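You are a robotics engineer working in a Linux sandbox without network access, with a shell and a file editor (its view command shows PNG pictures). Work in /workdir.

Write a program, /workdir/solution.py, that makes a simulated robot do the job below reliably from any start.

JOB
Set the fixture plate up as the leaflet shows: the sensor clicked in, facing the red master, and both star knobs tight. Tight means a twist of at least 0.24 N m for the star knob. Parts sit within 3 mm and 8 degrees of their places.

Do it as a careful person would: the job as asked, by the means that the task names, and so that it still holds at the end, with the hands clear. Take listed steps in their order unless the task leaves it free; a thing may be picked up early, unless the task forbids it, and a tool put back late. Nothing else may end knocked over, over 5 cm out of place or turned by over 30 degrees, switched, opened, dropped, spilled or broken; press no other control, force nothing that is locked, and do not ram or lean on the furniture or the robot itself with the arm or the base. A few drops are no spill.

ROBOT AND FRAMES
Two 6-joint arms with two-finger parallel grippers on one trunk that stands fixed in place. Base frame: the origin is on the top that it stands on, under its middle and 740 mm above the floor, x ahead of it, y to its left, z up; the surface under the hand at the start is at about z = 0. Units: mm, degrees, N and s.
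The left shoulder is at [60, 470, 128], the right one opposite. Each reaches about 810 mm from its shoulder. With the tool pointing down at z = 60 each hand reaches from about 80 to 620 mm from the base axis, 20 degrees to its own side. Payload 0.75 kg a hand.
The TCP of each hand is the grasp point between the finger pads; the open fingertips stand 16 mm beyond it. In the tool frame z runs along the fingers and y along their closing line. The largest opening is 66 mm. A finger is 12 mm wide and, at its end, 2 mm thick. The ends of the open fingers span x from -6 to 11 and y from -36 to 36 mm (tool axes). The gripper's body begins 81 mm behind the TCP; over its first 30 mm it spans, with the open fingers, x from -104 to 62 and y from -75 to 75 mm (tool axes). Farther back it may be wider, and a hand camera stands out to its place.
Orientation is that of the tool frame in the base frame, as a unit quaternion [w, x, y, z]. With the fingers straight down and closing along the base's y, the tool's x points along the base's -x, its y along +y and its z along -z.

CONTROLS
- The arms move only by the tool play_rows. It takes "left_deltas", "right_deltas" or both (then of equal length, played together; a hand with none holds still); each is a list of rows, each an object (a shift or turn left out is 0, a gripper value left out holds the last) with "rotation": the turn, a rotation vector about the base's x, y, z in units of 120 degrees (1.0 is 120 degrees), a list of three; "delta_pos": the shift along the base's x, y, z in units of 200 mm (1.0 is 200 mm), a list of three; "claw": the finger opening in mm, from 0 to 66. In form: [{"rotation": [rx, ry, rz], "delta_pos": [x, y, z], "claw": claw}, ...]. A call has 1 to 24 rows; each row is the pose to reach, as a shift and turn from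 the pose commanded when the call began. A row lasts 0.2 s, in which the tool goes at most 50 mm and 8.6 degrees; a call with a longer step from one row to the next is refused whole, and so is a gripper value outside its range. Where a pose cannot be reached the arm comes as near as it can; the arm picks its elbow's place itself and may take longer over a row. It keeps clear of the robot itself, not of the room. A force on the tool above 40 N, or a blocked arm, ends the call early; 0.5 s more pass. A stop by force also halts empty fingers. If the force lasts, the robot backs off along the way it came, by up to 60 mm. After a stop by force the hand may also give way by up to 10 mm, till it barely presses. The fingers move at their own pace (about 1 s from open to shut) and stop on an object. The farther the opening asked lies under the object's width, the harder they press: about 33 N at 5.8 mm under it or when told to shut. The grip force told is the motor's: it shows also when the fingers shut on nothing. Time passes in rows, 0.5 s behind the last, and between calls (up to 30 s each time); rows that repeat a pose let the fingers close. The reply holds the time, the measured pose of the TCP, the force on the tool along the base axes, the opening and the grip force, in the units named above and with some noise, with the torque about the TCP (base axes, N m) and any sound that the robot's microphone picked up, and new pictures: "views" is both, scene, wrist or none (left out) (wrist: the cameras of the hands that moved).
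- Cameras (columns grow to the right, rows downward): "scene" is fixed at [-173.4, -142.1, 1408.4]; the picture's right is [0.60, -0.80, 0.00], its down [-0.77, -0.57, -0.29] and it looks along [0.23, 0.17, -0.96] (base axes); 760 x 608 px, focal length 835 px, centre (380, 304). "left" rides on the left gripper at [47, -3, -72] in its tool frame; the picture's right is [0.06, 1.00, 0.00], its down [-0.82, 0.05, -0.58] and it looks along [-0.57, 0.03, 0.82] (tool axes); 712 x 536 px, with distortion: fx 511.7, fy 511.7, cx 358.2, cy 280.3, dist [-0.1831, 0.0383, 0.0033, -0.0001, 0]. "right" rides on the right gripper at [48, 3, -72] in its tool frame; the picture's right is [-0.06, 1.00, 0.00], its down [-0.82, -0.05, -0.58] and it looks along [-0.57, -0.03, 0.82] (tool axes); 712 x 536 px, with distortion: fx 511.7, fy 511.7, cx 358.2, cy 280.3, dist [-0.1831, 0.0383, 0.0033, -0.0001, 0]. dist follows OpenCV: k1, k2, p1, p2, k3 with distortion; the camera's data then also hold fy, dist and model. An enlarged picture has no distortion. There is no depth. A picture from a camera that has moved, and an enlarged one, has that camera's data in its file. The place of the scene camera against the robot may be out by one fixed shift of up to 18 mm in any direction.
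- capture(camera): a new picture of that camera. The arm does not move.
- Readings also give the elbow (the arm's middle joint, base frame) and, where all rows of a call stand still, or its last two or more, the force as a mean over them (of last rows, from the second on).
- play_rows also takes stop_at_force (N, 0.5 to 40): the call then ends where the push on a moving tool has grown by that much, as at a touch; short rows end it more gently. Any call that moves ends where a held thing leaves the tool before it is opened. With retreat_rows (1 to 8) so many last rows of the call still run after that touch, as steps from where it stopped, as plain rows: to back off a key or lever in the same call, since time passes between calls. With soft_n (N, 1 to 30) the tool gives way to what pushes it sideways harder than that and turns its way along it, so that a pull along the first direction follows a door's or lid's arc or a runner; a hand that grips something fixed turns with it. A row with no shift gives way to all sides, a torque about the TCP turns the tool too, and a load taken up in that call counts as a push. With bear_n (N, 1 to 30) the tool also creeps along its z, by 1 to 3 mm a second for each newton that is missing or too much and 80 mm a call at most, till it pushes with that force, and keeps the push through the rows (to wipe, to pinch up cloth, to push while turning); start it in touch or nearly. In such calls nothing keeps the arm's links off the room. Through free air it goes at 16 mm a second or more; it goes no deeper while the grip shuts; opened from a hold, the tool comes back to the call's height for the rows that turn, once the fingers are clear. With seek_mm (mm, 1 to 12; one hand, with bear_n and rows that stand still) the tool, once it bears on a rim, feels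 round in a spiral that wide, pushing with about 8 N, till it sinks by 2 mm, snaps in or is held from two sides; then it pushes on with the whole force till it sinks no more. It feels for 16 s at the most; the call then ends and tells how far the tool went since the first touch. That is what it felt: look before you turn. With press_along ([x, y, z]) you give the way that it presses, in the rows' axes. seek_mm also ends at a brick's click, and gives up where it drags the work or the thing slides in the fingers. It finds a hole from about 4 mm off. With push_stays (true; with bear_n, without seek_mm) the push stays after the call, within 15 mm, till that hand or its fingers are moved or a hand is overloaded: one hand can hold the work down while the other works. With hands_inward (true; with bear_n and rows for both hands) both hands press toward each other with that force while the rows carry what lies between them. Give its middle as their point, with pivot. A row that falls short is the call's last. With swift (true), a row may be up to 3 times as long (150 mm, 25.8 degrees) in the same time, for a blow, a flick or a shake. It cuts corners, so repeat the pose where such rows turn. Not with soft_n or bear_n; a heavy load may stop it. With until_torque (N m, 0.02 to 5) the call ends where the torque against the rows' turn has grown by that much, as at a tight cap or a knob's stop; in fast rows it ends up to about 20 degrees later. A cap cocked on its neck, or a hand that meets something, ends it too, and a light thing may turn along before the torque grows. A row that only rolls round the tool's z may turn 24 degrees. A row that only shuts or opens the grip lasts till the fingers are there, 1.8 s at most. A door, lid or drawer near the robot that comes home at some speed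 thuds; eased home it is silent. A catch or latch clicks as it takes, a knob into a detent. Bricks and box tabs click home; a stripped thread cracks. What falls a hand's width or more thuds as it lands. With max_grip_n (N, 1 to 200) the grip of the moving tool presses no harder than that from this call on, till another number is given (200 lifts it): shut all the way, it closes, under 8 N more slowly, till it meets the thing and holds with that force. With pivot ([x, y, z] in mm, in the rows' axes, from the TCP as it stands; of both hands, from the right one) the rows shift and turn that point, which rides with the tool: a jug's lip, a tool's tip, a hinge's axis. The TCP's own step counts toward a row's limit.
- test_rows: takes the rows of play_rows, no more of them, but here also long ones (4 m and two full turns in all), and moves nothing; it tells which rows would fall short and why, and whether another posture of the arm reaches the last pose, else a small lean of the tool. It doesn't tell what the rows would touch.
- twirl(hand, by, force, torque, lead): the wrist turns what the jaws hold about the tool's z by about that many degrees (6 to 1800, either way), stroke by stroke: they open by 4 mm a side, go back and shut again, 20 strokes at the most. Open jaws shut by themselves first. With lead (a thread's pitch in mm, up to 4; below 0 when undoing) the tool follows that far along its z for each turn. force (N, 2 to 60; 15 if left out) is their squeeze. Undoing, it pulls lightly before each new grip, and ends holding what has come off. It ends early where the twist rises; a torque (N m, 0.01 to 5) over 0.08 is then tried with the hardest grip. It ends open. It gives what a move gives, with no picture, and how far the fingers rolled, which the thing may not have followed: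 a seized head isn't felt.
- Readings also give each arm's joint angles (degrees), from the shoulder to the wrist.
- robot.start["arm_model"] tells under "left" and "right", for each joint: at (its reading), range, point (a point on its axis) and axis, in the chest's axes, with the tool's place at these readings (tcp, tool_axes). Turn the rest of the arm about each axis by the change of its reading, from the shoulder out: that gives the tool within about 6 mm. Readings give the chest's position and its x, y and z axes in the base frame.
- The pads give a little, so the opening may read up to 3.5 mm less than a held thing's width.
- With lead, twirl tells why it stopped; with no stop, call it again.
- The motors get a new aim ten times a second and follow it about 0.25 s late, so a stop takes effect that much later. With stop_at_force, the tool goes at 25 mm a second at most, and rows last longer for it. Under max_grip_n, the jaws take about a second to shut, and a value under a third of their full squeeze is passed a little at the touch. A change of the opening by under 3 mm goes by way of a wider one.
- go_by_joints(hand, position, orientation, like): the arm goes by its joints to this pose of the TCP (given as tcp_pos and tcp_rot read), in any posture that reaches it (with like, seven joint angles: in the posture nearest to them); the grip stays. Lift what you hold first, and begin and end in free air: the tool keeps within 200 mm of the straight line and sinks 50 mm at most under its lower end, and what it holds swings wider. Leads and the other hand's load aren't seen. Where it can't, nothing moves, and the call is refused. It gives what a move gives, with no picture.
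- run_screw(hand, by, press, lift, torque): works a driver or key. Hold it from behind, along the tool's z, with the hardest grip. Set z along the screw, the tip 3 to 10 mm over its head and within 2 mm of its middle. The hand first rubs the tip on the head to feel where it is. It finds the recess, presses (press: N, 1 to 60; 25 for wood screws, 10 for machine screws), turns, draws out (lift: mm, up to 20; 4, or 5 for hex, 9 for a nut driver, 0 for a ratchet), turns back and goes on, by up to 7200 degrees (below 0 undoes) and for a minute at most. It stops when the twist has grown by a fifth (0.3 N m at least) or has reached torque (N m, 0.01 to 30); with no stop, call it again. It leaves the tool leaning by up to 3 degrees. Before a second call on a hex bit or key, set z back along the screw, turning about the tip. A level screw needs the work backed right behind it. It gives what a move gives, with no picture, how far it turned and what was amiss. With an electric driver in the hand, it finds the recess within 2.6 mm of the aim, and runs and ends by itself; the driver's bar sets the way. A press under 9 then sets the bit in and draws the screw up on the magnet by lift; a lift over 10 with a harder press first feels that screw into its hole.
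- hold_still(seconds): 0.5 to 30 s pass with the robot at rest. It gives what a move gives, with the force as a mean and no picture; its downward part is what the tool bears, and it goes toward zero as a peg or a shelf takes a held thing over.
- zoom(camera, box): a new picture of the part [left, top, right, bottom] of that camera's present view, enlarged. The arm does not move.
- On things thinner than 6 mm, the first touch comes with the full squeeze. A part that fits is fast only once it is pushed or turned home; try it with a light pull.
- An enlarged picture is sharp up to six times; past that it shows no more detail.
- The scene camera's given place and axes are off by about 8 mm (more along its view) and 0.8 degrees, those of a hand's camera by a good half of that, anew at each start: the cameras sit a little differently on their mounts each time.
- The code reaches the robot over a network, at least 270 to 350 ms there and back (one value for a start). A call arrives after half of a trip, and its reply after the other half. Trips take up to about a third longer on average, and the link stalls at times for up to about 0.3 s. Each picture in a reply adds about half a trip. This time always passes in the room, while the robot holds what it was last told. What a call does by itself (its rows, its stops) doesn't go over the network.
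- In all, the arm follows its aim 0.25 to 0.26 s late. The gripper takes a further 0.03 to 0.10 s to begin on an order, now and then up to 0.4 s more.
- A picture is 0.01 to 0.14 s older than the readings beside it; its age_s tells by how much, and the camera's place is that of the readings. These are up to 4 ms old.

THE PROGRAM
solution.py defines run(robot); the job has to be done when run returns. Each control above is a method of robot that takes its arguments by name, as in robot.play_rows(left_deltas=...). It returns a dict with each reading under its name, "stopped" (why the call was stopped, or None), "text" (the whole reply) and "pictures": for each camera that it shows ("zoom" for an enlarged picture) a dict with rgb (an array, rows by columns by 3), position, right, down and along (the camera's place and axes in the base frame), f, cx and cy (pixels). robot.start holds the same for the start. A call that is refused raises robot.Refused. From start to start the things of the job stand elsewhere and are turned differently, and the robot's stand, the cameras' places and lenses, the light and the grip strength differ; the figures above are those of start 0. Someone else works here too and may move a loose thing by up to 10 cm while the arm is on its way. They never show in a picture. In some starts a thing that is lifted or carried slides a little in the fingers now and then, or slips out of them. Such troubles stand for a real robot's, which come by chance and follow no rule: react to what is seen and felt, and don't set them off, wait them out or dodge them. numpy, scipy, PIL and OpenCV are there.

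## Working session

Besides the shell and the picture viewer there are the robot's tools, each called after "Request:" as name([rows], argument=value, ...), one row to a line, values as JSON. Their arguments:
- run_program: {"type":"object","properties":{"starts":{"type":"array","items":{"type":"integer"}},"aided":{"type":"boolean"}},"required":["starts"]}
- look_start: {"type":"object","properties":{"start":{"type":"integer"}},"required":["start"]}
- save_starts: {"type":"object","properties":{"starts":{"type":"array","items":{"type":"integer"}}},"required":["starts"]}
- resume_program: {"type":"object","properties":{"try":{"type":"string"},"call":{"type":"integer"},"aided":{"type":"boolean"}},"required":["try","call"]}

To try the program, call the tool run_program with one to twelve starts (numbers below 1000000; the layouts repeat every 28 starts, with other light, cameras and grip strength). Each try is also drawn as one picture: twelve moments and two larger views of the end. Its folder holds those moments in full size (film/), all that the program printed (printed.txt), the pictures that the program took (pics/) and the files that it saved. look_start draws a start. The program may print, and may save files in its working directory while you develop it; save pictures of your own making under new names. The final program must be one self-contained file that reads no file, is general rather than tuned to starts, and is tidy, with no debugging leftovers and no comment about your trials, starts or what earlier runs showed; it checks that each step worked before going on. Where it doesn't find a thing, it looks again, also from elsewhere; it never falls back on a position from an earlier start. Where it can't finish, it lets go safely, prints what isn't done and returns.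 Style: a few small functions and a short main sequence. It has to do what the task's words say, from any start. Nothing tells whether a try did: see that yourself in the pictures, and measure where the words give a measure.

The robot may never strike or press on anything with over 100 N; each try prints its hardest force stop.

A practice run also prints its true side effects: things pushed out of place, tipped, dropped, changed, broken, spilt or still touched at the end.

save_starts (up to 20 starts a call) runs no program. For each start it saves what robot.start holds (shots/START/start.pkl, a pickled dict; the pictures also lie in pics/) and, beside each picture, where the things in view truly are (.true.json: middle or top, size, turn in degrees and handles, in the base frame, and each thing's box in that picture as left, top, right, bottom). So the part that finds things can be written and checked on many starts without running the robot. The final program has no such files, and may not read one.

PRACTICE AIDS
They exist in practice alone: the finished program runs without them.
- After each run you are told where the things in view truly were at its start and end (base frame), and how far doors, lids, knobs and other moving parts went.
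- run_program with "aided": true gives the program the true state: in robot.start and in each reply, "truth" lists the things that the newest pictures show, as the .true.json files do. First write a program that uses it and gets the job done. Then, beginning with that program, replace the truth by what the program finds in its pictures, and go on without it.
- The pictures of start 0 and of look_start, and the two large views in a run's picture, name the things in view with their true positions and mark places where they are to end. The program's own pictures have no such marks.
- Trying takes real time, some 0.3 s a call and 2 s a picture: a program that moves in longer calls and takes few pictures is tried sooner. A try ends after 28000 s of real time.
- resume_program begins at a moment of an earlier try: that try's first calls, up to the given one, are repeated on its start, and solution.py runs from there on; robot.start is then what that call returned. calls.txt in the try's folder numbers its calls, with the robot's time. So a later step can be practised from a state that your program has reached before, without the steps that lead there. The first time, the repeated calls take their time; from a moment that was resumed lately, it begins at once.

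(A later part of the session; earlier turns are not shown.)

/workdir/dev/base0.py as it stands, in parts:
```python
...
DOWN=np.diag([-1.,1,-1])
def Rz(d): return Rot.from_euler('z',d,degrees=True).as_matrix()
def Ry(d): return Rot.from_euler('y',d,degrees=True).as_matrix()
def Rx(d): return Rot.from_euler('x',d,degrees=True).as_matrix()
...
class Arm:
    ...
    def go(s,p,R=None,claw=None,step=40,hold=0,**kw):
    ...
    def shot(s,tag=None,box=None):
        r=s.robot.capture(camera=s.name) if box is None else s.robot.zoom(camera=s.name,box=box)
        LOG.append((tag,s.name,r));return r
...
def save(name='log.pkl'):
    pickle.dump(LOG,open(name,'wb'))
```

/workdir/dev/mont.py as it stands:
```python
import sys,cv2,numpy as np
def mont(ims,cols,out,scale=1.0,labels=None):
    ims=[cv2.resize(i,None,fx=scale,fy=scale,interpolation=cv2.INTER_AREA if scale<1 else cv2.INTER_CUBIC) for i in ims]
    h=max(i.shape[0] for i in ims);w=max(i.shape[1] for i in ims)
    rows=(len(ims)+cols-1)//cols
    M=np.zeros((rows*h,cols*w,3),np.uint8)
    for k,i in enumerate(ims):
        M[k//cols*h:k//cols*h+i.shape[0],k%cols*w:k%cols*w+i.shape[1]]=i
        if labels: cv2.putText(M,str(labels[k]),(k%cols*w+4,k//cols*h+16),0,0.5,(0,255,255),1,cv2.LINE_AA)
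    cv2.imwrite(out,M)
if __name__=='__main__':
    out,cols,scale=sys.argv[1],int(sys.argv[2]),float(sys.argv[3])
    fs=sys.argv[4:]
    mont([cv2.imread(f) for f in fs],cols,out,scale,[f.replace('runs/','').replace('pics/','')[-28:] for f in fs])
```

Request:
run_program(starts=[0,2,3,4,5,6,7,8,9,10,11,12])

```text
start 0: the program ran to its end; ended at 9 s after 6 calls; force stops 0; side effects: none; picture: runs/005_start0/film.png
truly, at the start (base frame, mm): rest pin middle [171.0, 34.0, 12.0], turned 150.0 degrees; rest pin middle [300.0, 328.0, 12.0], turned -37.0 degrees; rest pin middle [421.0, 122.0, 12.0], turned 123.0 degrees; heel post middle [144.0, 332.0, 27.0], turned -8.0 degrees; heel post middle [217.0, 62.0, 27.0], turned 45.0 degrees; orange corner locator middle [365.0, 232.0, 12.0], turned -130.0 degrees; blue corner locator middle [437.0, -42.0, 12.0], turned -150.0 degrees; blue corner locator middle [403.0, 315.0, 12.0], turned 99.0 degrees; blue corner locator middle [470.0, 85.0, 12.0], turned -4.0 degrees; sensor holder middle [219.0, 493.0, 14.0], turned 94.0 degrees; setting master middle [224.0, -361.0, 26.0], turned 18.0 degrees; clamp strap middle [197.0, -159.0, 6.0], turned -86.0 degrees; clamp strap middle [92.0, -111.0, 6.0], turned -46.0 degrees; part sensor middle [252.0, 429.0, 21.0], turned -165.0 degrees; star knob middle [267.0, -183.0, 13.0], turned 6.0 degrees; star knob middle [480.0, -255.0, 13.0], turned 180.0 degrees
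truly, at the end (base frame, mm): rest pin middle [171.0, 34.0, 12.0], turned 150.0 degrees; rest pin middle [300.0, 328.0, 12.0], turned -37.0 degrees; rest pin middle [421.0, 122.0, 12.0], turned 123.0 degrees; heel post middle [144.0, 332.0, 27.0], turned -8.0 degrees; heel post middle [217.0, 62.0, 27.0], turned 45.0 degrees; orange corner locator middle [365.0, 232.0, 12.0], turned -130.0 degrees; blue corner locator middle [437.0, -42.0, 12.0], turned -150.0 degrees; blue corner locator middle [403.0, 315.0, 12.0], turned 99.0 degrees; blue corner locator middle [470.0, 85.0, 12.0], turned -4.0 degrees; sensor holder middle [219.0, 493.0, 14.0], turned 94.0 degrees; setting master middle [224.0, -361.0, 26.0], turned 18.0 degrees; clamp strap middle [197.0, -159.0, 6.0], turned -86.0 degrees; clamp strap middle [92.0, -111.0, 6.0], turned -46.0 degrees; part sensor middle [252.0, 429.0, 21.0], turned -165.0 degrees; star knob middle [267.0, -183.0, 13.0], turned 6.0 degrees; star knob middle [480.0, -255.0, 13.0], turned 180.0 degrees
left t 3.0 cmd [300 700 300] err [-3.3 -2.4 -1. ] [-0.21 -0.44  0.24] F [-2.2, -2.7, -3.6] w 65.8 0.1 
right t 7.0 cmd [ 300 -700  300] err [-5.5 -0.2  3.5] [ 0.86 -0.31 -0.13] F [-2.5, 3.3, -3.3] w 66.0 0.0

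start 2: the program ran to its end; ended at 9 s after 6 calls; force stops 0; side effects: none; picture: runs/005_start2/film.png
truly, at the start (base frame, mm): rest pin middle [214.0, 24.0, 12.0], turned 87.0 degrees; rest pin middle [276.0, 403.0, 12.0], turned 21.0 degrees; rest pin middle [314.0, 355.0, 12.0], turned 103.0 degrees; heel post middle [342.0, 424.0, 27.0], turned 159.0 degrees; heel post middle [395.0, 217.0, 27.0], turned 71.0 degrees; orange corner locator middle [109.0, 360.0, 12.0], turned 180.0 degrees; blue corner locator middle [80.0, 211.0, 12.0], turned 129.0 degrees; blue corner locator middle [110.0, 28.0, 12.0], turned -149.0 degrees; blue corner locator middle [405.0, 359.0, 12.0], turned 54.0 degrees; sensor holder middle [441.0, 256.0, 14.0], turned 179.0 degrees; setting master middle [68.0, -308.0, 26.0], turned 0.0 degrees; clamp strap middle [164.0, -207.0, 6.0], turned -142.0 degrees; clamp strap middle [445.0, -348.0, 6.0], turned -90.0 degrees; part sensor middle [427.0, -44.0, 21.0], turned -132.0 degrees; star knob middle [361.0, -179.0, 13.0], turned -130.0 degrees; star knob middle [413.0, 64.0, 13.0], turned 169.0 degrees
truly, at the end (base frame, mm): rest pin middle [214.0, 24.0, 12.0], turned 87.0 degrees; rest pin middle [276.0, 403.0, 12.0], turned 21.0 degrees; rest pin middle [314.0, 355.0, 12.0], turned 103.0 degrees; heel post middle [342.0, 424.0, 27.0], turned 159.0 degrees; heel post middle [395.0, 217.0, 27.0], turned 71.0 degrees; orange corner locator middle [109.0, 360.0, 12.0], turned 180.0 degrees; blue corner locator middle [80.0, 211.0, 12.0], turned 129.0 degrees; blue corner locator middle [110.0, 28.0, 12.0], turned -149.0 degrees; blue corner locator middle [405.0, 359.0, 12.0], turned 54.0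 degrees; sensor holder middle [441.0, 256.0, 14.0], turned 179.0 degrees; setting master middle [68.0, -308.0, 26.0], turned 0.0 degrees; clamp strap middle [164.0, -207.0, 6.0], turned -142.0 degrees; clamp strap middle [445.0, -348.0, 6.0], turned -90.0 degrees; part sensor middle [427.0, -44.0, 21.0], turned -132.0 degrees; star knob middle [361.0, -179.0, 13.0], turned -130.0 degrees; star knob middle [413.0, 64.0, 13.0], turned 169.0 degrees
left t 2.8 cmd [300 700 300] err [-1.8 -1.2 -1.2] [-0.39 -0.26  0.13] F [-2.3, -2.5, -3.0] w 66.1 0.1 
right t 7.1 cmd [ 300 -700  300] err [-2.6  0.6  3.9] [ 0.75 -0.27  0.01] F [-2.9, 2.4, -3.8] w 66.0 0.1

start 3: the program ran to its end; ended at 10 s after 6 calls; force stops 0; side effects: none; picture: runs/005_start3/film.png
truly, at the start (base frame, mm): rest pin middle [409.0, 198.0, 12.0], turned -130.0 degrees; rest pin middle [192.0, 488.0, 12.0], turned -101.0 degrees; rest pin middle [153.0, 55.0, 12.0], turned -104.0 degrees; heel post middle [242.0, 211.0, 12.0], turned 7.0 degrees; heel post middle [205.0, 112.0, 27.0], turned 118.0 degrees; orange corner locator middle [105.0, 78.0, 12.0], turned -142.0 degrees; blue corner locator middle [459.0, 5.0, 12.0], turned 124.0 degrees; blue corner locator middle [342.0, 323.0, 12.0], turned 137.0 degrees; blue corner locator middle [405.0, 483.0, 12.0], turned 119.0 degrees; sensor holder middle [76.0, 325.0, 14.0], turned -33.0 degrees; setting master middle [523.0, -201.0, 26.0], turned 144.0 degrees; clamp strap middle [268.0, -131.0, 6.0], turned 6.0 degrees; part sensor middle [294.0, 210.0, 21.0], turned -95.0 degrees; star knob middle [394.0, -151.0, 13.0], turned 51.0 degrees; star knob middle [26.0, -238.0, 13.0], turned -101.0 degrees; pin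 rack middle [241.0, 339.0, 9.0], turned -87.0 degrees
truly, at the end (base frame, mm): rest pin middle [409.0, 198.0, 12.0], turned -130.0 degrees; rest pin middle [192.0, 488.0, 12.0], turned -101.0 degrees; rest pin middle [153.0, 55.0, 12.0], turned -104.0 degrees; heel post middle [242.0, 211.0, 12.0], turned 7.0 degrees; heel post middle [205.0, 112.0, 27.0], turned 118.0 degrees; orange corner locator middle [105.0, 78.0, 12.0], turned -142.0 degrees; blue corner locator middle [459.0, 5.0, 12.0], turned 124.0 degrees; blue corner locator middle [342.0, 323.0, 12.0], turned 137.0 degrees; blue corner locator middle [405.0, 483.0, 12.0], turned 119.0 degrees; sensor holder middle [76.0, 325.0, 14.0], turned -33.0 degrees; setting master middle [523.0, -201.0, 26.0], turned 144.0 degrees; clamp strap middle [268.0, -131.0, 6.0], turned 6.0 degrees; clamp strap middle [223.0, -319.0, 6.0], turned -96.0 degrees; part sensor middle [294.0, 210.0, 21.0], turned -95.0 degrees; star knob middle [394.0, -151.0, 13.0], turned 51.0 degrees; star knob middle [26.0, -238.0, 13.0], turned -101.0 degrees
left t 3.2 cmd [300 700 300] err [-1.2 -0.6 -0.6] [-0.39 -0.26 -0.12] F [-2.2, -3.1, -3.9] w 65.8 0.0 
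right t 7.5 cmd [ 300 -700  300] err [-1.3  0.9  4.2] [ 0.78 -0.53 -0.24] F [-3.1, 2.4, -4.0] w 65.9 0.1

start 4: the program ran to its end; ended at 10 s after 6 calls; force stops 0; side effects: none; picture: runs/005_start4/film.png
truly, at the start (base frame, mm): rest pin middle [267.0, 113.0, 12.0], turned 128.0 degrees; rest pin middle [76.0, -30.0, 12.0], turned 32.0 degrees; rest pin middle [166.0, -63.0, 12.0], turned 66.0 degrees; heel post middle [45.0, 251.0, 27.0], turned 55.0 degrees; heel post middle [29.0, 116.0, 27.0], turned -128.0 degrees; orange corner locator middle [140.0, 87.0, 12.0], turned -129.0 degrees; blue corner locator middle [254.0, 254.0, 12.0], turned 117.0 degrees; blue corner locator middle [345.0, 345.0, 12.0], turned -9.0 degrees; blue corner locator middle [250.0, 188.0, 12.0], turned -174.0 degrees; sensor holder middle [385.0, 195.0, 14.0], turned 97.0 degrees; setting master middle [367.0, -376.0, 26.0], turned -61.0 degrees; clamp strap middle [103.0, -160.0, 6.0], turned -105.0 degrees; clamp strap middle [377.0, -193.0, 6.0], turned -115.0 degrees; part sensor middle [469.0, 292.0, 21.0], turned 115.0 degrees; star knob middle [-5.0, -186.0, 13.0], turned 156.0 degrees; leaflet middle [548.0, -3.0, 133.0], turned -85.0 degrees
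truly, at the end (base frame, mm): rest pin middle [267.0, 113.0, 12.0], turned 128.0 degrees; rest pin middle [76.0, -30.0, 12.0], turned 32.0 degrees; rest pin middle [166.0, -63.0, 12.0], turned 66.0 degrees; heel post middle [45.0, 251.0, 27.0], turned 55.0 degrees; heel post middle [29.0, 116.0, 27.0], turned -128.0 degrees; orange corner locator middle [140.0, 87.0, 12.0], turned -129.0 degrees; blue corner locator middle [254.0, 254.0, 12.0], turned 117.0 degrees; blue corner locator middle [345.0, 345.0, 12.0], turned -9.0 degrees; blue corner locator middle [250.0, 188.0, 12.0], turned -174.0 degrees; sensor holder middle [385.0, 195.0, 14.0], turned 97.0 degrees; setting master middle [367.0, -376.0, 26.0], turned -61.0 degrees; clamp strap middle [103.0, -160.0, 6.0], turned -105.0 degrees; clamp strap middle [377.0, -193.0, 6.0], turned -115.0 degrees; part sensor middle [469.0, 292.0, 21.0], turned 115.0 degrees; star knob middle [-5.0, -186.0, 13.0], turned 156.0 degrees; star knob middle [218.0, -407.0, 13.0], turned 150.0 degrees
left t 3.6 cmd [300 700 300] err [1.3 3.  0.2] [-0.61 -0.34 -0.01] F [-3.0, -3.4, -3.2] w 65.9 0.1 
right t 7.4 cmd [ 300 -700  300] err [-1.9  1.3  2.4] [ 0.46 -0.41 -0.24] F [-3.2, 1.4, -3.6] w 65.9 0.0

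start 5: the program ran to its end; ended at 10 s after 6 calls; force stops 0; side effects: none; picture: runs/005_start5/film.png
truly, at the start (base frame, mm): rest pin middle [290.0, 129.0, 12.0], turned -8.0 degrees; rest pin middle [426.0, 76.0, 12.0], turned 77.0 degrees; rest pin middle [167.0, -116.0, 12.0], turned -100.0 degrees; heel post middle [222.0, 71.0, 13.0], turned 50.0 degrees; heel post middle [282.0, 286.0, 27.0], turned 65.0 degrees; orange corner locator middle [150.0, -3.0, 12.0], turned -35.0 degrees; blue corner locator middle [422.0, -107.0, 12.0], turned 69.0 degrees; blue corner locator middle [420.0, 152.0, 12.0], turned -8.0 degrees; blue corner locator middle [435.0, 22.0, 12.0], turned 165.0 degrees; sensor holder middle [124.0, 340.0, 14.0], turned -95.0 degrees; setting master middle [410.0, -331.0, 26.0], turned -28.0 degrees; clamp strap middle [245.0, -474.0, 6.0], turned -29.0 degrees; clamp strap middle [275.0, -300.0, 6.0], turned 152.0 degrees; part sensor middle [304.0, 93.0, 21.0], turned -91.0 degrees; star knob middle [176.0, -335.0, 13.0], turned 34.0 degrees; star knob middle [117.0, -169.0, 13.0], turned 174.0 degrees
truly, at the end (base frame, mm): rest pin middle [290.0, 129.0, 12.0], turned -8.0 degrees; rest pin middle [426.0, 76.0, 12.0], turned 77.0 degrees; rest pin middle [167.0, -116.0, 12.0], turned -100.0 degrees; heel post middle [222.0, 71.0, 13.0], turned 50.0 degrees; heel post middle [282.0, 286.0, 27.0], turned 65.0 degrees; orange corner locator middle [150.0, -3.0, 12.0], turned -35.0 degrees; blue corner locator middle [422.0, -107.0, 12.0], turned 69.0 degrees; blue corner locator middle [420.0, 152.0, 12.0], turned -8.0 degrees; blue corner locator middle [435.0, 22.0, 12.0], turned 165.0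 degrees; sensor holder middle [124.0, 340.0, 14.0], turned -95.0 degrees; setting master middle [410.0, -331.0, 26.0], turned -28.0 degrees; clamp strap middle [245.0, -474.0, 6.0], turned -29.0 degrees; clamp strap middle [275.0, -300.0, 6.0], turned 152.0 degrees; part sensor middle [304.0, 93.0, 21.0], turned -91.0 degrees; star knob middle [176.0, -335.0, 13.0], turned 34.0 degrees; star knob middle [117.0, -169.0, 13.0], turned 174.0 degrees
left t 4.0 cmd [300 700 300] err [-1.3 -0.5  3.5] [-0.86 -0.31 -0.01] F [-2.9, -3.3, -3.6] w 66.0 0.0 
right t 7.6 cmd [ 300 -700  300] err [-2.8 -0.7  2.1] [ 0.9  -0.21 -0.24] F [-4.1, 2.7, -4.3] w 65.8 0.0

start 6: the program ran to its end; ended at 10 s after 6 calls; force stops 0; side effects: none; picture: runs/005_start6/film.png
truly, at the start (base frame, mm): rest pin middle [219.0, 68.0, 12.0], turned 57.0 degrees; rest pin middle [399.0, 307.0, 12.0], turned -60.0 degrees; rest pin middle [457.0, 289.0, 12.0], turned 112.0 degrees; heel post middle [73.0, 98.0, 27.0], turned -15.0 degrees; heel post middle [277.0, 149.0, 27.0], turned 142.0 degrees; orange corner locator middle [236.0, 439.0, 12.0], turned -156.0 degrees; blue corner locator middle [207.0, 148.0, 12.0], turned -171.0 degrees; blue corner locator middle [386.0, 216.0, 12.0], turned 84.0 degrees; blue corner locator middle [467.0, 93.0, 12.0], turned -166.0 degrees; sensor holder middle [361.0, 415.0, 14.0], turned 69.0 degrees; setting master middle [410.0, -266.0, 26.0], turned -69.0 degrees; clamp strap middle [418.0, -145.0, 6.0], turned -132.0 degrees; clamp strap middle [279.0, -327.0, 6.0], turned 68.0 degrees; part sensor middle [405.0, 43.0, 21.0], turned 51.0 degrees; star knob middle [164.0, 91.0, 13.0], turned 108.0 degrees; star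 knob middle [409.0, -61.0, 13.0], turned 68.0 degrees
truly, at the end (base frame, mm): rest pin middle [219.0, 68.0, 12.0], turned 57.0 degrees; rest pin middle [399.0, 307.0, 12.0], turned -60.0 degrees; rest pin middle [457.0, 289.0, 12.0], turned 112.0 degrees; heel post middle [73.0, 98.0, 27.0], turned -15.0 degrees; heel post middle [277.0, 149.0, 27.0], turned 142.0 degrees; orange corner locator middle [236.0, 439.0, 12.0], turned -156.0 degrees; blue corner locator middle [207.0, 148.0, 12.0], turned -171.0 degrees; blue corner locator middle [386.0, 216.0, 12.0], turned 84.0 degrees; blue corner locator middle [467.0, 93.0, 12.0], turned -166.0 degrees; sensor holder middle [361.0, 415.0, 14.0], turned 69.0 degrees; setting master middle [410.0, -266.0, 26.0], turned -69.0 degrees; clamp strap middle [418.0, -145.0, 6.0], turned -132.0 degrees; clamp strap middle [279.0, -327.0, 6.0], turned 68.0 degrees; part sensor middle [405.0, 43.0, 21.0], turned 51.0 degrees; star knob middle [164.0, 91.0, 13.0], turned 108.0 degrees; star knob middle [409.0, -61.0, 13.0], turned 68.0 degrees
left t 3.2 cmd [300 700 300] err [ 0.3 -1.   0.2] [-0.42 -0.52  0.13] F [-2.1, -2.9, -2.7] w 66.1 0.1 
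right t 7.4 cmd [ 300 -700  300] err [-2.3 -0.7  4.9] [ 1.08 -0.39 -0.13] F [-2.0, 2.6, -3.3] w 66.1 0.0

start 7: the program ran to its end; ended at 10 s after 6 calls; force stops 0; side effects: none; picture: runs/005_start7/film.png
truly, at the start (base frame, mm): rest pin middle [430.0, 320.0, 12.0], turned 154.0 degrees; rest pin middle [268.0, 187.0, 12.0], turned 15.0 degrees; rest pin middle [355.0, 448.0, 12.0], turned 172.0 degrees; heel post middle [216.0, 65.0, 27.0], turned 180.0 degrees; heel post middle [209.0, 144.0, 27.0], turned 160.0 degrees; orange corner locator middle [130.0, 122.0, 12.0], turned -48.0 degrees; blue corner locator middle [129.0, 27.0, 12.0], turned 97.0 degrees; blue corner locator middle [274.0, 433.0, 12.0], turned -61.0 degrees; blue corner locator middle [155.0, 267.0, 12.0], turned -144.0 degrees; sensor holder middle [320.0, 343.0, 14.0], turned -157.0 degrees; setting master middle [478.0, -282.0, 26.0], turned -76.0 degrees; clamp strap middle [114.0, -263.0, 6.0], turned -173.0 degrees; clamp strap middle [432.0, 95.0, 6.0], turned 51.0 degrees; part sensor middle [211.0, -12.0, 21.0], turned 132.0 degrees; star knob middle [198.0, -312.0, 13.0], turned -137.0 degrees; star knob middle [298.0, -248.0, 13.0], turned 88.0 degrees
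truly, at the end (base frame, mm): rest pin middle [430.0, 320.0, 12.0], turned 154.0 degrees; rest pin middle [268.0, 187.0, 12.0], turned 15.0 degrees; rest pin middle [355.0, 448.0, 12.0], turned 172.0 degrees; heel post middle [216.0, 65.0, 27.0], turned 180.0 degrees; heel post middle [209.0, 144.0, 27.0], turned 160.0 degrees; orange corner locator middle [130.0, 122.0, 12.0], turned -48.0 degrees; blue corner locator middle [129.0, 27.0, 12.0], turned 97.0 degrees; blue corner locator middle [274.0, 433.0, 12.0], turned -61.0 degrees; blue corner locator middle [155.0, 267.0, 12.0], turned -144.0 degrees; sensor holder middle [320.0, 343.0, 14.0], turned -157.0 degrees; setting master middle [478.0, -282.0, 26.0], turned -76.0 degrees; clamp strap middle [114.0, -263.0, 6.0], turned -173.0 degrees; clamp strap middle [432.0, 95.0, 6.0], turned 51.0 degrees; part sensor middle [211.0, -12.0, 21.0], turned 132.0 degrees; star knob middle [198.0, -312.0, 13.0], turned -137.0 degrees; star knob middle [298.0, -248.0, 13.0], turned 88.0 degrees
left t 3.2 cmd [300 700 300] err [ 0.5 -1.   0.3] [-0.28 -0.23  0.13] F [-3.4, -1.7, -3.9] w 65.7 0.0 
right t 7.8 cmd [ 300 -700  300] err [-1.  -1.   3.2] [ 1.22 -0.32  0.12] F [-3.3, 2.3, -3.3] w 65.9 0.1

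start 8: the program ran to its end; ended at 10 s after 6 calls; force stops 0; side effects: none; picture: runs/005_start8/film.png
truly, at the start (base frame, mm): rest pin middle [326.0, 75.0, 12.0], turned -138.0 degrees; rest pin middle [219.0, -40.0, 12.0], turned 137.0 degrees; rest pin middle [257.0, 59.0, 12.0], turned -140.0 degrees; heel post middle [345.0, 237.0, 27.0], turned -93.0 degrees; heel post middle [181.0, 314.0, 27.0], turned 168.0 degrees; orange corner locator middle [73.0, 144.0, 12.0], turned 124.0 degrees; blue corner locator middle [184.0, 41.0, 12.0], turned -154.0 degrees; blue corner locator middle [400.0, 389.0, 12.0], turned 113.0 degrees; blue corner locator middle [559.0, 173.0, 12.0], turned -17.0 degrees; sensor holder middle [390.0, 59.0, 14.0], turned 16.0 degrees; setting master middle [402.0, -458.0, 26.0], turned 127.0 degrees; clamp strap middle [144.0, -221.0, 6.0], turned -83.0 degrees; clamp strap middle [103.0, -65.0, 6.0], turned -10.0 degrees; part sensor middle [124.0, 65.0, 21.0], turned 136.0 degrees; star knob middle [265.0, -406.0, 13.0], turned -157.0 degrees; star knob middle [182.0, -563.0, 13.0], turned -114.0 degrees
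truly, at the end (base frame, mm): rest pin middle [326.0, 75.0, 12.0], turned -138.0 degrees; rest pin middle [219.0, -40.0, 12.0], turned 137.0 degrees; rest pin middle [257.0, 59.0, 12.0], turned -140.0 degrees; heel post middle [345.0, 237.0, 27.0], turned -93.0 degrees; heel post middle [181.0, 314.0, 27.0], turned 168.0 degrees; orange corner locator middle [73.0, 144.0, 12.0], turned 124.0 degrees; blue corner locator middle [184.0, 41.0, 12.0], turned -154.0 degrees; blue corner locator middle [400.0, 389.0, 12.0], turned 113.0 degrees; blue corner locator middle [559.0, 173.0, 12.0], turned -17.0 degrees; sensor holder middle [390.0, 59.0, 14.0], turned 16.0 degrees; setting master middle [402.0, -458.0, 26.0], turned 127.0 degrees; clamp strap middle [144.0, -221.0, 6.0], turned -83.0 degrees; clamp strap middle [103.0, -65.0, 6.0], turned -10.0 degrees; part sensor middle [124.0, 65.0, 21.0], turned 136.0 degrees; star knob middle [265.0, -406.0, 13.0], turned -157.0 degrees; star knob middle [182.0, -563.0, 13.0], turned -114.0 degrees
left t 4.2 cmd [300 700 300] err [-3.2  1.2  2.3] [-0.97 -0.35 -0.01] F [-2.3, -2.2, -3.2] w 65.9 0.0 
right t 7.6 cmd [ 300 -700  300] err [-1.1  1.7  1.2] [ 0.39 -0.26 -0.24] F [-3.2, 1.8, -1.7] w 66.1 0.0

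start 9: the program ran to its end; ended at 10 s after 6 calls; force stops 0; side effects: none; picture: runs/005_start9/film.png
truly, at the start (base frame, mm): rest pin middle [82.0, 338.0, 12.0], turned 99.0 degrees; rest pin middle [376.0, 234.0, 12.0], turned 93.0 degrees; rest pin middle [118.0, 310.0, 12.0], turned 6.0 degrees; heel post middle [417.0, 326.0, 27.0], turned -80.0 degrees; heel post middle [218.0, 57.0, 27.0], turned 45.0 degrees; orange corner locator middle [55.0, 220.0, 12.0], turned -142.0 degrees; blue corner locator middle [330.0, 215.0, 12.0], turned 179.0 degrees; blue corner locator middle [418.0, 168.0, 12.0], turned -152.0 degrees; blue corner locator middle [300.0, 336.0, 12.0], turned 60.0 degrees; sensor holder middle [438.0, -52.0, 14.0], turned -16.0 degrees; setting master middle [215.0, -379.0, 26.0], turned -130.0 degrees; clamp strap middle [129.0, 18.0, 6.0], turned -129.0 degrees; clamp strap middle [404.0, -249.0, 6.0], turned 58.0 degrees; part sensor middle [124.0, 142.0, 21.0], turned 102.0 degrees; star knob middle [455.0, -110.0, 13.0], turned 59.0 degrees; star knob middle [260.0, -219.0, 13.0], turned 89.0 degrees
truly, at the end (base frame, mm): rest pin middle [82.0, 338.0, 12.0], turned 99.0 degrees; rest pin middle [376.0, 234.0, 12.0], turned 93.0 degrees; rest pin middle [118.0, 310.0, 12.0], turned 6.0 degrees; heel post middle [417.0, 326.0, 27.0], turned -80.0 degrees; heel post middle [218.0, 57.0, 27.0], turned 45.0 degrees; orange corner locator middle [55.0, 220.0, 12.0], turned -142.0 degrees; blue corner locator middle [330.0, 215.0, 12.0], turned 179.0 degrees; blue corner locator middle [418.0, 168.0, 12.0], turned -152.0 degrees; blue corner locator middle [300.0, 336.0, 12.0], turned 60.0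 degrees; sensor holder middle [438.0, -52.0, 14.0], turned -16.0 degrees; setting master middle [215.0, -379.0, 26.0], turned -130.0 degrees; clamp strap middle [129.0, 18.0, 6.0], turned -129.0 degrees; clamp strap middle [404.0, -249.0, 6.0], turned 58.0 degrees; part sensor middle [124.0, 142.0, 21.0], turned 102.0 degrees; star knob middle [455.0, -110.0, 13.0], turned 59.0 degrees; star knob middle [260.0, -219.0, 13.0], turned 89.0 degrees
left t 3.6 cmd [300 700 300] err [-3.  -1.5 -0.3] [-0.54 -0.2  -0.01] F [-3.1, -2.9, -4.0] w 66.1 0.1 
right t 7.9 cmd [ 300 -700  300] err [-2.1  0.2  2. ] [ 1.26 -0.22  0.12] F [-2.6, 3.3, -4.2] w 66.1 0.1

start 10: the program ran to its end; ended at 10 s after 6 calls; force stops 0; side effects: none; picture: runs/005_start10/film.png
truly, at the start (base frame, mm): rest pin middle [144.0, 301.0, 12.0], turned 74.0 degrees; rest pin middle [133.0, -39.0, 12.0], turned 105.0 degrees; rest pin middle [208.0, 147.0, 12.0], turned -16.0 degrees; heel post middle [488.0, 397.0, 27.0], turned 119.0 degrees; heel post middle [102.0, 75.0, 27.0], turned 102.0 degrees; orange corner locator middle [393.0, 224.0, 12.0], turned 90.0 degrees; blue corner locator middle [324.0, 186.0, 12.0], turned -42.0 degrees; blue corner locator middle [49.0, 166.0, 12.0], turned -136.0 degrees; blue corner locator middle [364.0, 500.0, 12.0], turned -142.0 degrees; sensor holder middle [313.0, 266.0, 14.0], turned -21.0 degrees; setting master middle [414.0, -255.0, 26.0], turned -171.0 degrees; clamp strap middle [268.0, -190.0, 6.0], turned 116.0 degrees; clamp strap middle [298.0, -359.0, 6.0], turned -88.0 degrees; part sensor middle [133.0, 239.0, 21.0], turned 158.0 degrees; star knob middle [93.0, -270.0, 13.0], turned 128.0 degrees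; star knob middle [460.0, -39.0, 13.0], turned -22.0 degrees
truly, at the end (base frame, mm): rest pin middle [144.0, 301.0, 12.0], turned 74.0 degrees; rest pin middle [133.0, -39.0, 12.0], turned 105.0 degrees; rest pin middle [208.0, 147.0, 12.0], turned -16.0 degrees; heel post middle [488.0, 397.0, 27.0], turned 119.0 degrees; heel post middle [102.0, 75.0, 27.0], turned 102.0 degrees; orange corner locator middle [393.0, 224.0, 12.0], turned 90.0 degrees; blue corner locator middle [324.0, 186.0, 12.0], turned -42.0 degrees; blue corner locator middle [49.0, 166.0, 12.0], turned -136.0 degrees; blue corner locator middle [364.0, 500.0, 12.0], turned -142.0 degrees; sensor holder middle [313.0, 266.0, 14.0], turned -21.0 degrees; setting master middle [414.0, -255.0, 26.0], turned -171.0 degrees; clamp strap middle [268.0, -190.0, 6.0], turned 116.0 degrees; clamp strap middle [298.0, -359.0, 6.0], turned -88.0 degrees; part sensor middle [133.0, 239.0, 21.0], turned 158.0 degrees; star knob middle [460.0, -39.0, 13.0], turned -22.0 degrees
left t 2.8 cmd [300 700 300] err [-2.5 -0.7  0. ] [-0.36 -0.01  0.13] F [-2.4, -3.2, -2.0] w 66.1 0.0 
right t 7.1 cmd [ 300 -700  300] err [-3.  -1.6  3.5] [ 1.08 -0.39  0.01] F [-2.1, 1.6, -3.7] w 65.8 0.0

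start 11: the program ran to its end; ended at 7 s after 6 calls; force stops 0; side effects: none; picture: runs/005_start11/film.png
truly, at the start (base frame, mm): rest pin middle [78.0, 236.0, 12.0], turned -87.0 degrees; rest pin middle [128.0, 79.0, 12.0], turned -177.0 degrees; rest pin middle [335.0, 586.0, 12.0], turned 24.0 degrees; heel post middle [68.0, 296.0, 27.0], turned 121.0 degrees; heel post middle [249.0, 476.0, 27.0], turned -29.0 degrees; orange corner locator middle [52.0, 97.0, 12.0], turned 98.0 degrees; blue corner locator middle [352.0, 209.0, 12.0], turned 125.0 degrees; blue corner locator middle [272.0, 413.0, 12.0], turned -34.0 degrees; blue corner locator middle [136.0, 207.0, 12.0], turned 142.0 degrees; sensor holder middle [350.0, 319.0, 14.0], turned 35.0 degrees; setting master middle [360.0, -116.0, 26.0], turned -103.0 degrees; clamp strap middle [129.0, -21.0, 6.0], turned 134.0 degrees; clamp strap middle [248.0, -108.0, 6.0], turned 87.0 degrees; part sensor middle [357.0, 69.0, 21.0], turned 96.0 degrees; star knob middle [150.0, -131.0, 13.0], turned -23.0 degrees; star knob middle [22.0, -202.0, 13.0], turned -158.0 degrees
truly, at the end (base frame, mm): rest pin middle [78.0, 236.0, 12.0], turned -87.0 degrees; rest pin middle [128.0, 79.0, 12.0], turned -177.0 degrees; rest pin middle [335.0, 586.0, 12.0], turned 24.0 degrees; heel post middle [68.0, 296.0, 27.0], turned 121.0 degrees; heel post middle [249.0, 476.0, 27.0], turned -29.0 degrees; orange corner locator middle [52.0, 97.0, 12.0], turned 98.0 degrees; blue corner locator middle [352.0, 209.0, 12.0], turned 125.0 degrees; blue corner locator middle [272.0, 413.0, 12.0], turned -34.0 degrees; blue corner locator middle [136.0, 207.0, 12.0], turned 142.0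 degrees; sensor holder middle [350.0, 319.0, 14.0], turned 35.0 degrees; setting master middle [360.0, -116.0, 26.0], turned -103.0 degrees; clamp strap middle [129.0, -21.0, 6.0], turned 134.0 degrees; clamp strap middle [248.0, -108.0, 6.0], turned 87.0 degrees; part sensor middle [357.0, 69.0, 21.0], turned 96.0 degrees; star knob middle [150.0, -131.0, 13.0], turned -23.0 degrees; star knob middle [22.0, -202.0, 13.0], turned -158.0 degrees
left t 2.2 cmd [300 700 300] err [-6.6  0.3 -3.3] [-0.23  0.28 -0.01] F [-3.9, -1.9, -3.9] w 66.2 0.1 
right t 4.5 cmd [ 300 -700  300] err [-2.2 -1.  -0.5] [-0.15 -0.07 -0.13] F [-3.5, 0.9, -3.2] w 65.9 0.1

start 12: the program ran to its end; ended at 7 s after 6 calls; force stops 0; side effects: none; picture: runs/005_start12/film.png
truly, at the start (base frame, mm): rest pin middle [107.0, 286.0, 12.0], turned -176.0 degrees; rest pin middle [140.0, 53.0, 12.0], turned -121.0 degrees; rest pin middle [458.0, 340.0, 12.0], turned -110.0 degrees; heel post middle [289.0, 313.0, 27.0], turned -95.0 degrees; heel post middle [116.0, 172.0, 27.0], turned 126.0 degrees; orange corner locator middle [409.0, 1.0, 12.0], turned 102.0 degrees; blue corner locator middle [202.0, 112.0, 12.0], turned -143.0 degrees; blue corner locator middle [401.0, 470.0, 12.0], turned -26.0 degrees; blue corner locator middle [322.0, 208.0, 12.0], turned 86.0 degrees; sensor holder middle [397.0, 347.0, 14.0], turned 84.0 degrees; setting master middle [102.0, -247.0, 26.0], turned -93.0 degrees; clamp strap middle [175.0, -363.0, 6.0], turned -147.0 degrees; clamp strap middle [146.0, -20.0, 6.0], turned -48.0 degrees; part sensor middle [165.0, 309.0, 21.0], turned -131.0 degrees; star knob middle [261.0, -188.0, 13.0], turned -125.0 degrees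; star knob middle [395.0, -165.0, 13.0], turned 6.0 degrees
truly, at the end (base frame, mm): rest pin middle [107.0, 286.0, 12.0], turned -176.0 degrees; rest pin middle [140.0, 53.0, 12.0], turned -121.0 degrees; rest pin middle [458.0, 340.0, 12.0], turned -110.0 degrees; heel post middle [289.0, 313.0, 27.0], turned -95.0 degrees; heel post middle [116.0, 172.0, 27.0], turned 126.0 degrees; orange corner locator middle [409.0, 1.0, 12.0], turned 102.0 degrees; blue corner locator middle [202.0, 112.0, 12.0], turned -143.0 degrees; blue corner locator middle [401.0, 470.0, 12.0], turned -26.0 degrees; blue corner locator middle [322.0, 208.0, 12.0], turned 86.0 degrees; sensor holder middle [397.0, 347.0, 14.0], turned 84.0 degrees; setting master middle [102.0, -247.0, 26.0], turned -93.0 degrees; clamp strap middle [175.0, -363.0, 6.0], turned -147.0 degrees; clamp strap middle [146.0, -20.0, 6.0], turned -48.0 degrees; part sensor middle [165.0, 309.0, 21.0], turned -131.0 degrees; star knob middle [261.0, -188.0, 13.0], turned -125.0 degrees; star knob middle [395.0, -165.0, 13.0], turned 6.0 degrees
left t 2.9 cmd [300 700 300] err [-1.7 -1.9 -2. ] [-0.66  0.13 -0.12] F [-3.3, -2.4, -4.1] w 65.9 0.1 
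right t 5.1 cmd [ 300 -700  300] err [ 0.5  0.  -0.7] [-0.23 -0.28  0.01] F [-2.0, 2.2, -3.0] w 65.9 0.0
```

```bash
cd /workdir; ls runs runs/*start0/
```

```text
runs:
002_start1
003_start1
005_start0
005_start10
005_start11
005_start12
005_start2
005_start3
005_start4
005_start5
005_start6
005_start7
005_start8
005_start9

runs/005_start0/:
calls.txt
film
film.png
log.pkl
pics
printed.txt
solution.py
```

```bash
cd /workdir; python3 dev/mont.py tmp/a.png 4 0.62 runs/005_start{0,2,3,4,5,6,7,8,9,10,11,12}/pics/*_zoom.png 2>&1 >/dev/null; ls runs/005_start0/pics; python3 - <<'EOF'
import sys;sys.path.insert(0,'dev')
from mont import *
import glob
ims=[];lab=[]
for s in (0,2,3,4,5,6,7,8,9,10,11,12):
    f=sorted(glob.glob(f'runs/005_start{s}/pics/*_zoom.png'))[0]
    ims.append(cv2.imread(f)[:400,100:]);lab.append(s)
mont(ims,3,'tmp/a.png',1.0,lab)
EOF
```

```text
000_left.json
000_left.png
000_right.json
000_right.png
000_scene.json
000_scene.png
004_scene.json
004_scene.png
005_zoom.json
005_zoom.png
006_zoom.json
006_zoom.png
007_zoom.json
007_zoom.png
```

View /workdir/tmp/a.png

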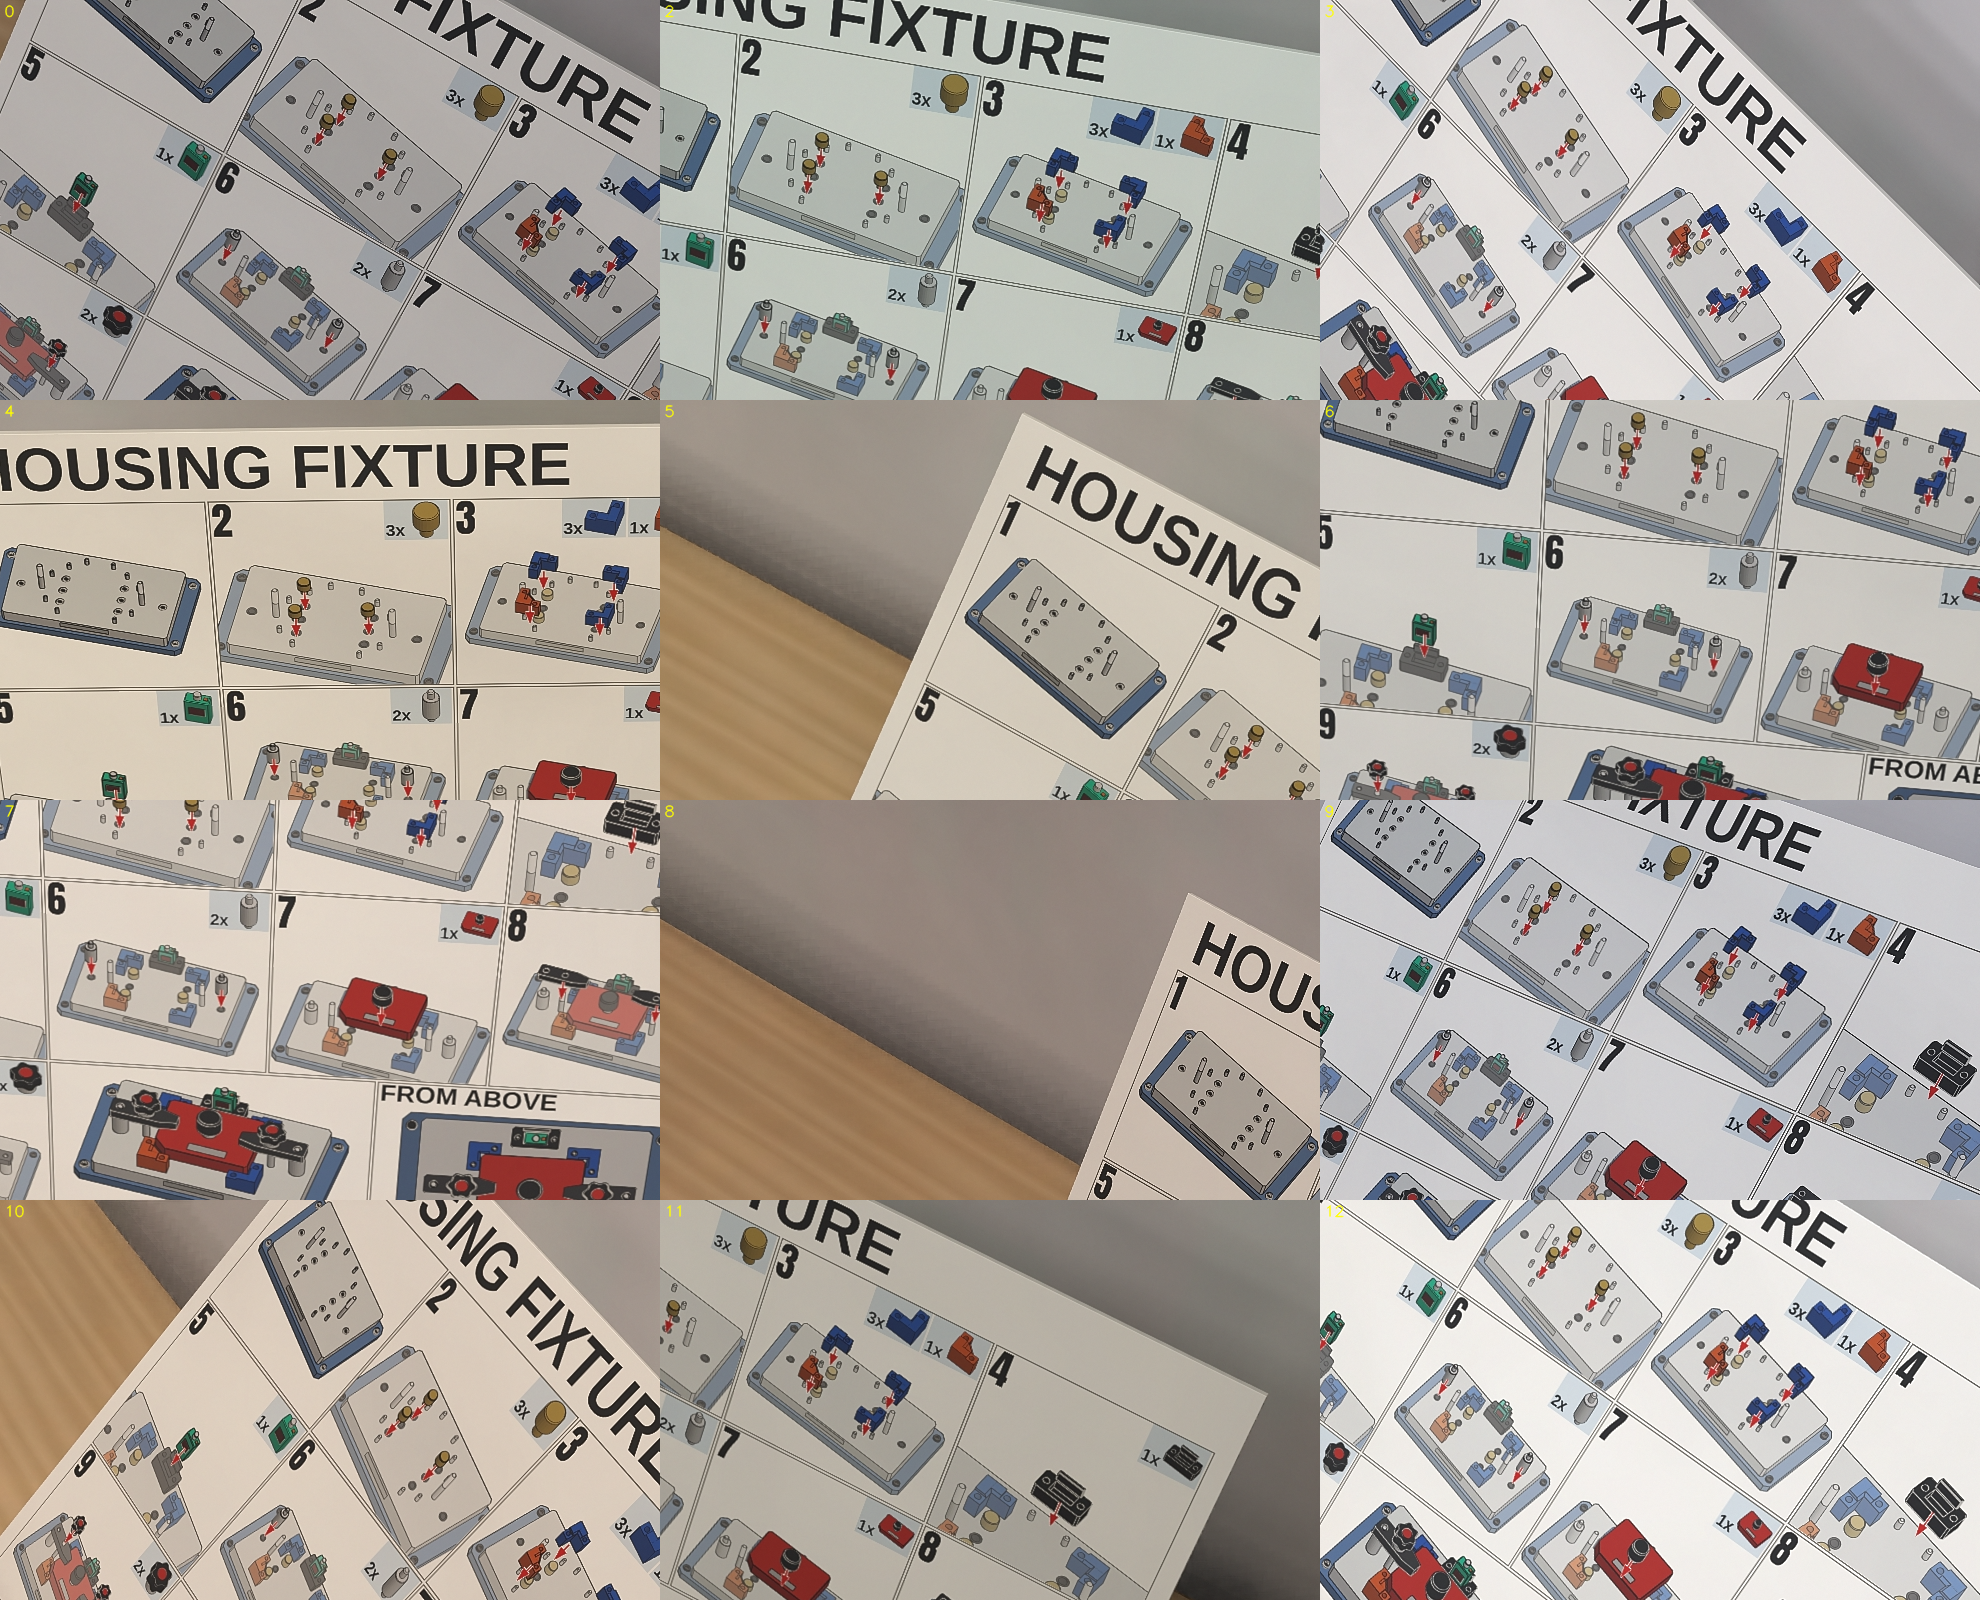

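```bash
cd /workdir; python3 - <<'EOF'
import json,numpy as np
c=json.load(open('runs/003_start1/pics/006_zoom.json'))
def bp(u,v,z):
    d=np.array(c['along'])+np.array(c['right'])*(u-c['cx'])/c['f']+np.array(c['down'])*(v-c['cy'])/c['f']
    p=np.array(c['position']);return p+d*(z-p[2])/d[2]
print('knobs',bp(691,73,25),bp(627,539,25))
H=np.array([bp(u,v,25) for u,v in[(114,331),(256,261),(262,316),(269,372),(461,241),(469,296),(478,351),(616,282)]])
c0=(H[0]+H[-1])/2;ex=H[-1]-H[0];ex/=np.linalg.norm(ex);ey=np.cross([0,0,1],ex)
print(c0,ex)
f=lambda P:np.round([(P-c0)@ex,(P-c0)@ey],1)
print([f(h) for h in H])
print('dowels',[f(bp(u,v,33)) for u,v in[(206,251),(251,199),(301,160),(393,151),(454,180),(511,221),(530,344),(487,397),(278,418),(220,374)]])
print('studs',[f(bp(u,v,25)) for u,v in[(189,324),(543,290)]])
print('screws',[f(bp(u,v,15)) for u,v in[(31,198),(651,138),(699,418),(59,482)]])
print('top',[f(bp(u,v,25)) for u,v in[(54,166),(62,157),(622,104),(633,112),(684,418),(678,428),(94,486),(85,478)]])
print('base',[f(bp(u,v,10)) for u,v in[(8,185),(22,168),(672,122),(725,436),(711,455),(58,519),(38,503)]])
EOF
cat dev/base0.py > solution.py; cat >> solution.py <<'EOF'
def run(robot):
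    L,R=Arm(robot,'left'),Arm(robot,'right')
    C=np.array([300,-85,25.])
    def view(A,T,yaw,dist,tilt=0,roll=0,tag='plate',box=None):
        Rm=Rz(yaw)@Ry(tilt)@Rx(roll)@DOWN
        cam=np.array([47,0,-72.]);al=np.array([-.574,0,.818])
        al=al+np.array([.82,0,.58])*0.22;al/=np.linalg.norm(al)
        p=T-Rm@(cam+al*dist)
        A.go(p,Rm,hold=2);A.shot(tag)
    L.go([300,600,300],Rz(20)@DOWN)
    for A,sg in((R,1),(L,-1)):
        for yaw,dist,tilt,roll in[(0,300,0,0),(0,230,0,0),(0,180,0,0),(30,230,0,0),(60,230,0,0),(90,230,0,0),(90,300,0,0),(135,230,0,0),(170,230,0,0),(90,180,0,0),(45,230,15,0),(45,230,-15,0),(45,230,0,15),(45,230,0,-15),(-30,230,0,0),(-60,230,0,0),(-90,230,0,0),(0,230,0,0)]:
            view(A,C,yaw*sg,dist,tilt,roll)
        A.go([300,-600*sg,300],Rz(-20*sg)@DOWN)
    save()
EOF
```

```text
knobs [ 369.85945497 -246.05813857   25.        ] [ 175.15901633 -189.66554936   25.        ]
[ 281.48786905 -100.08556339   25.        ] [ 0.00300147 -0.9999955   0.        ]
[array([-101.4,   -0. ]), array([-41.5,  23.9]), array([-41.8,   0.2]), array([-41.8, -23.6]), array([41.8, 24. ]), array([41.8,  0.1]), array([ 42.2, -23.4]), array([101.4,  -0. ])]
dowels [array([-61.6,  27.2]), array([-41.1,  47.7]), array([-19. ,  62.5]), array([18.5, 62.6]), array([41.4, 47.4]), array([61.8, 27.4]), array([ 61.8, -25.4]), array([ 41.8, -45.6]), array([-41.1, -45.7]), array([-61.7, -25.2])]
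studs [array([-71.3,  -0.1]), array([71.7, -0.4])]
screws [array([-129.3,   64.8]), array([127.6,  65. ]), array([127.6, -57.3]), array([-129.2,  -57.5])]
top [array([-118.7,   73.7]), array([-115.1,   77.3]), array([115.8,  77.1]), array([119.8,  73.1]), array([119.4, -59.7]), array([116.3, -63.6]), array([-115.6,  -63.6]), array([-118.8,  -60. ])]
base [array([-138.2,   73.6]), array([-131.8,   80.6]), array([138.6,  73.4]), array([137.9, -64.3]), array([131. , -71.6]), array([-131. ,  -71.2]), array([-138.3,  -63.8])]
```

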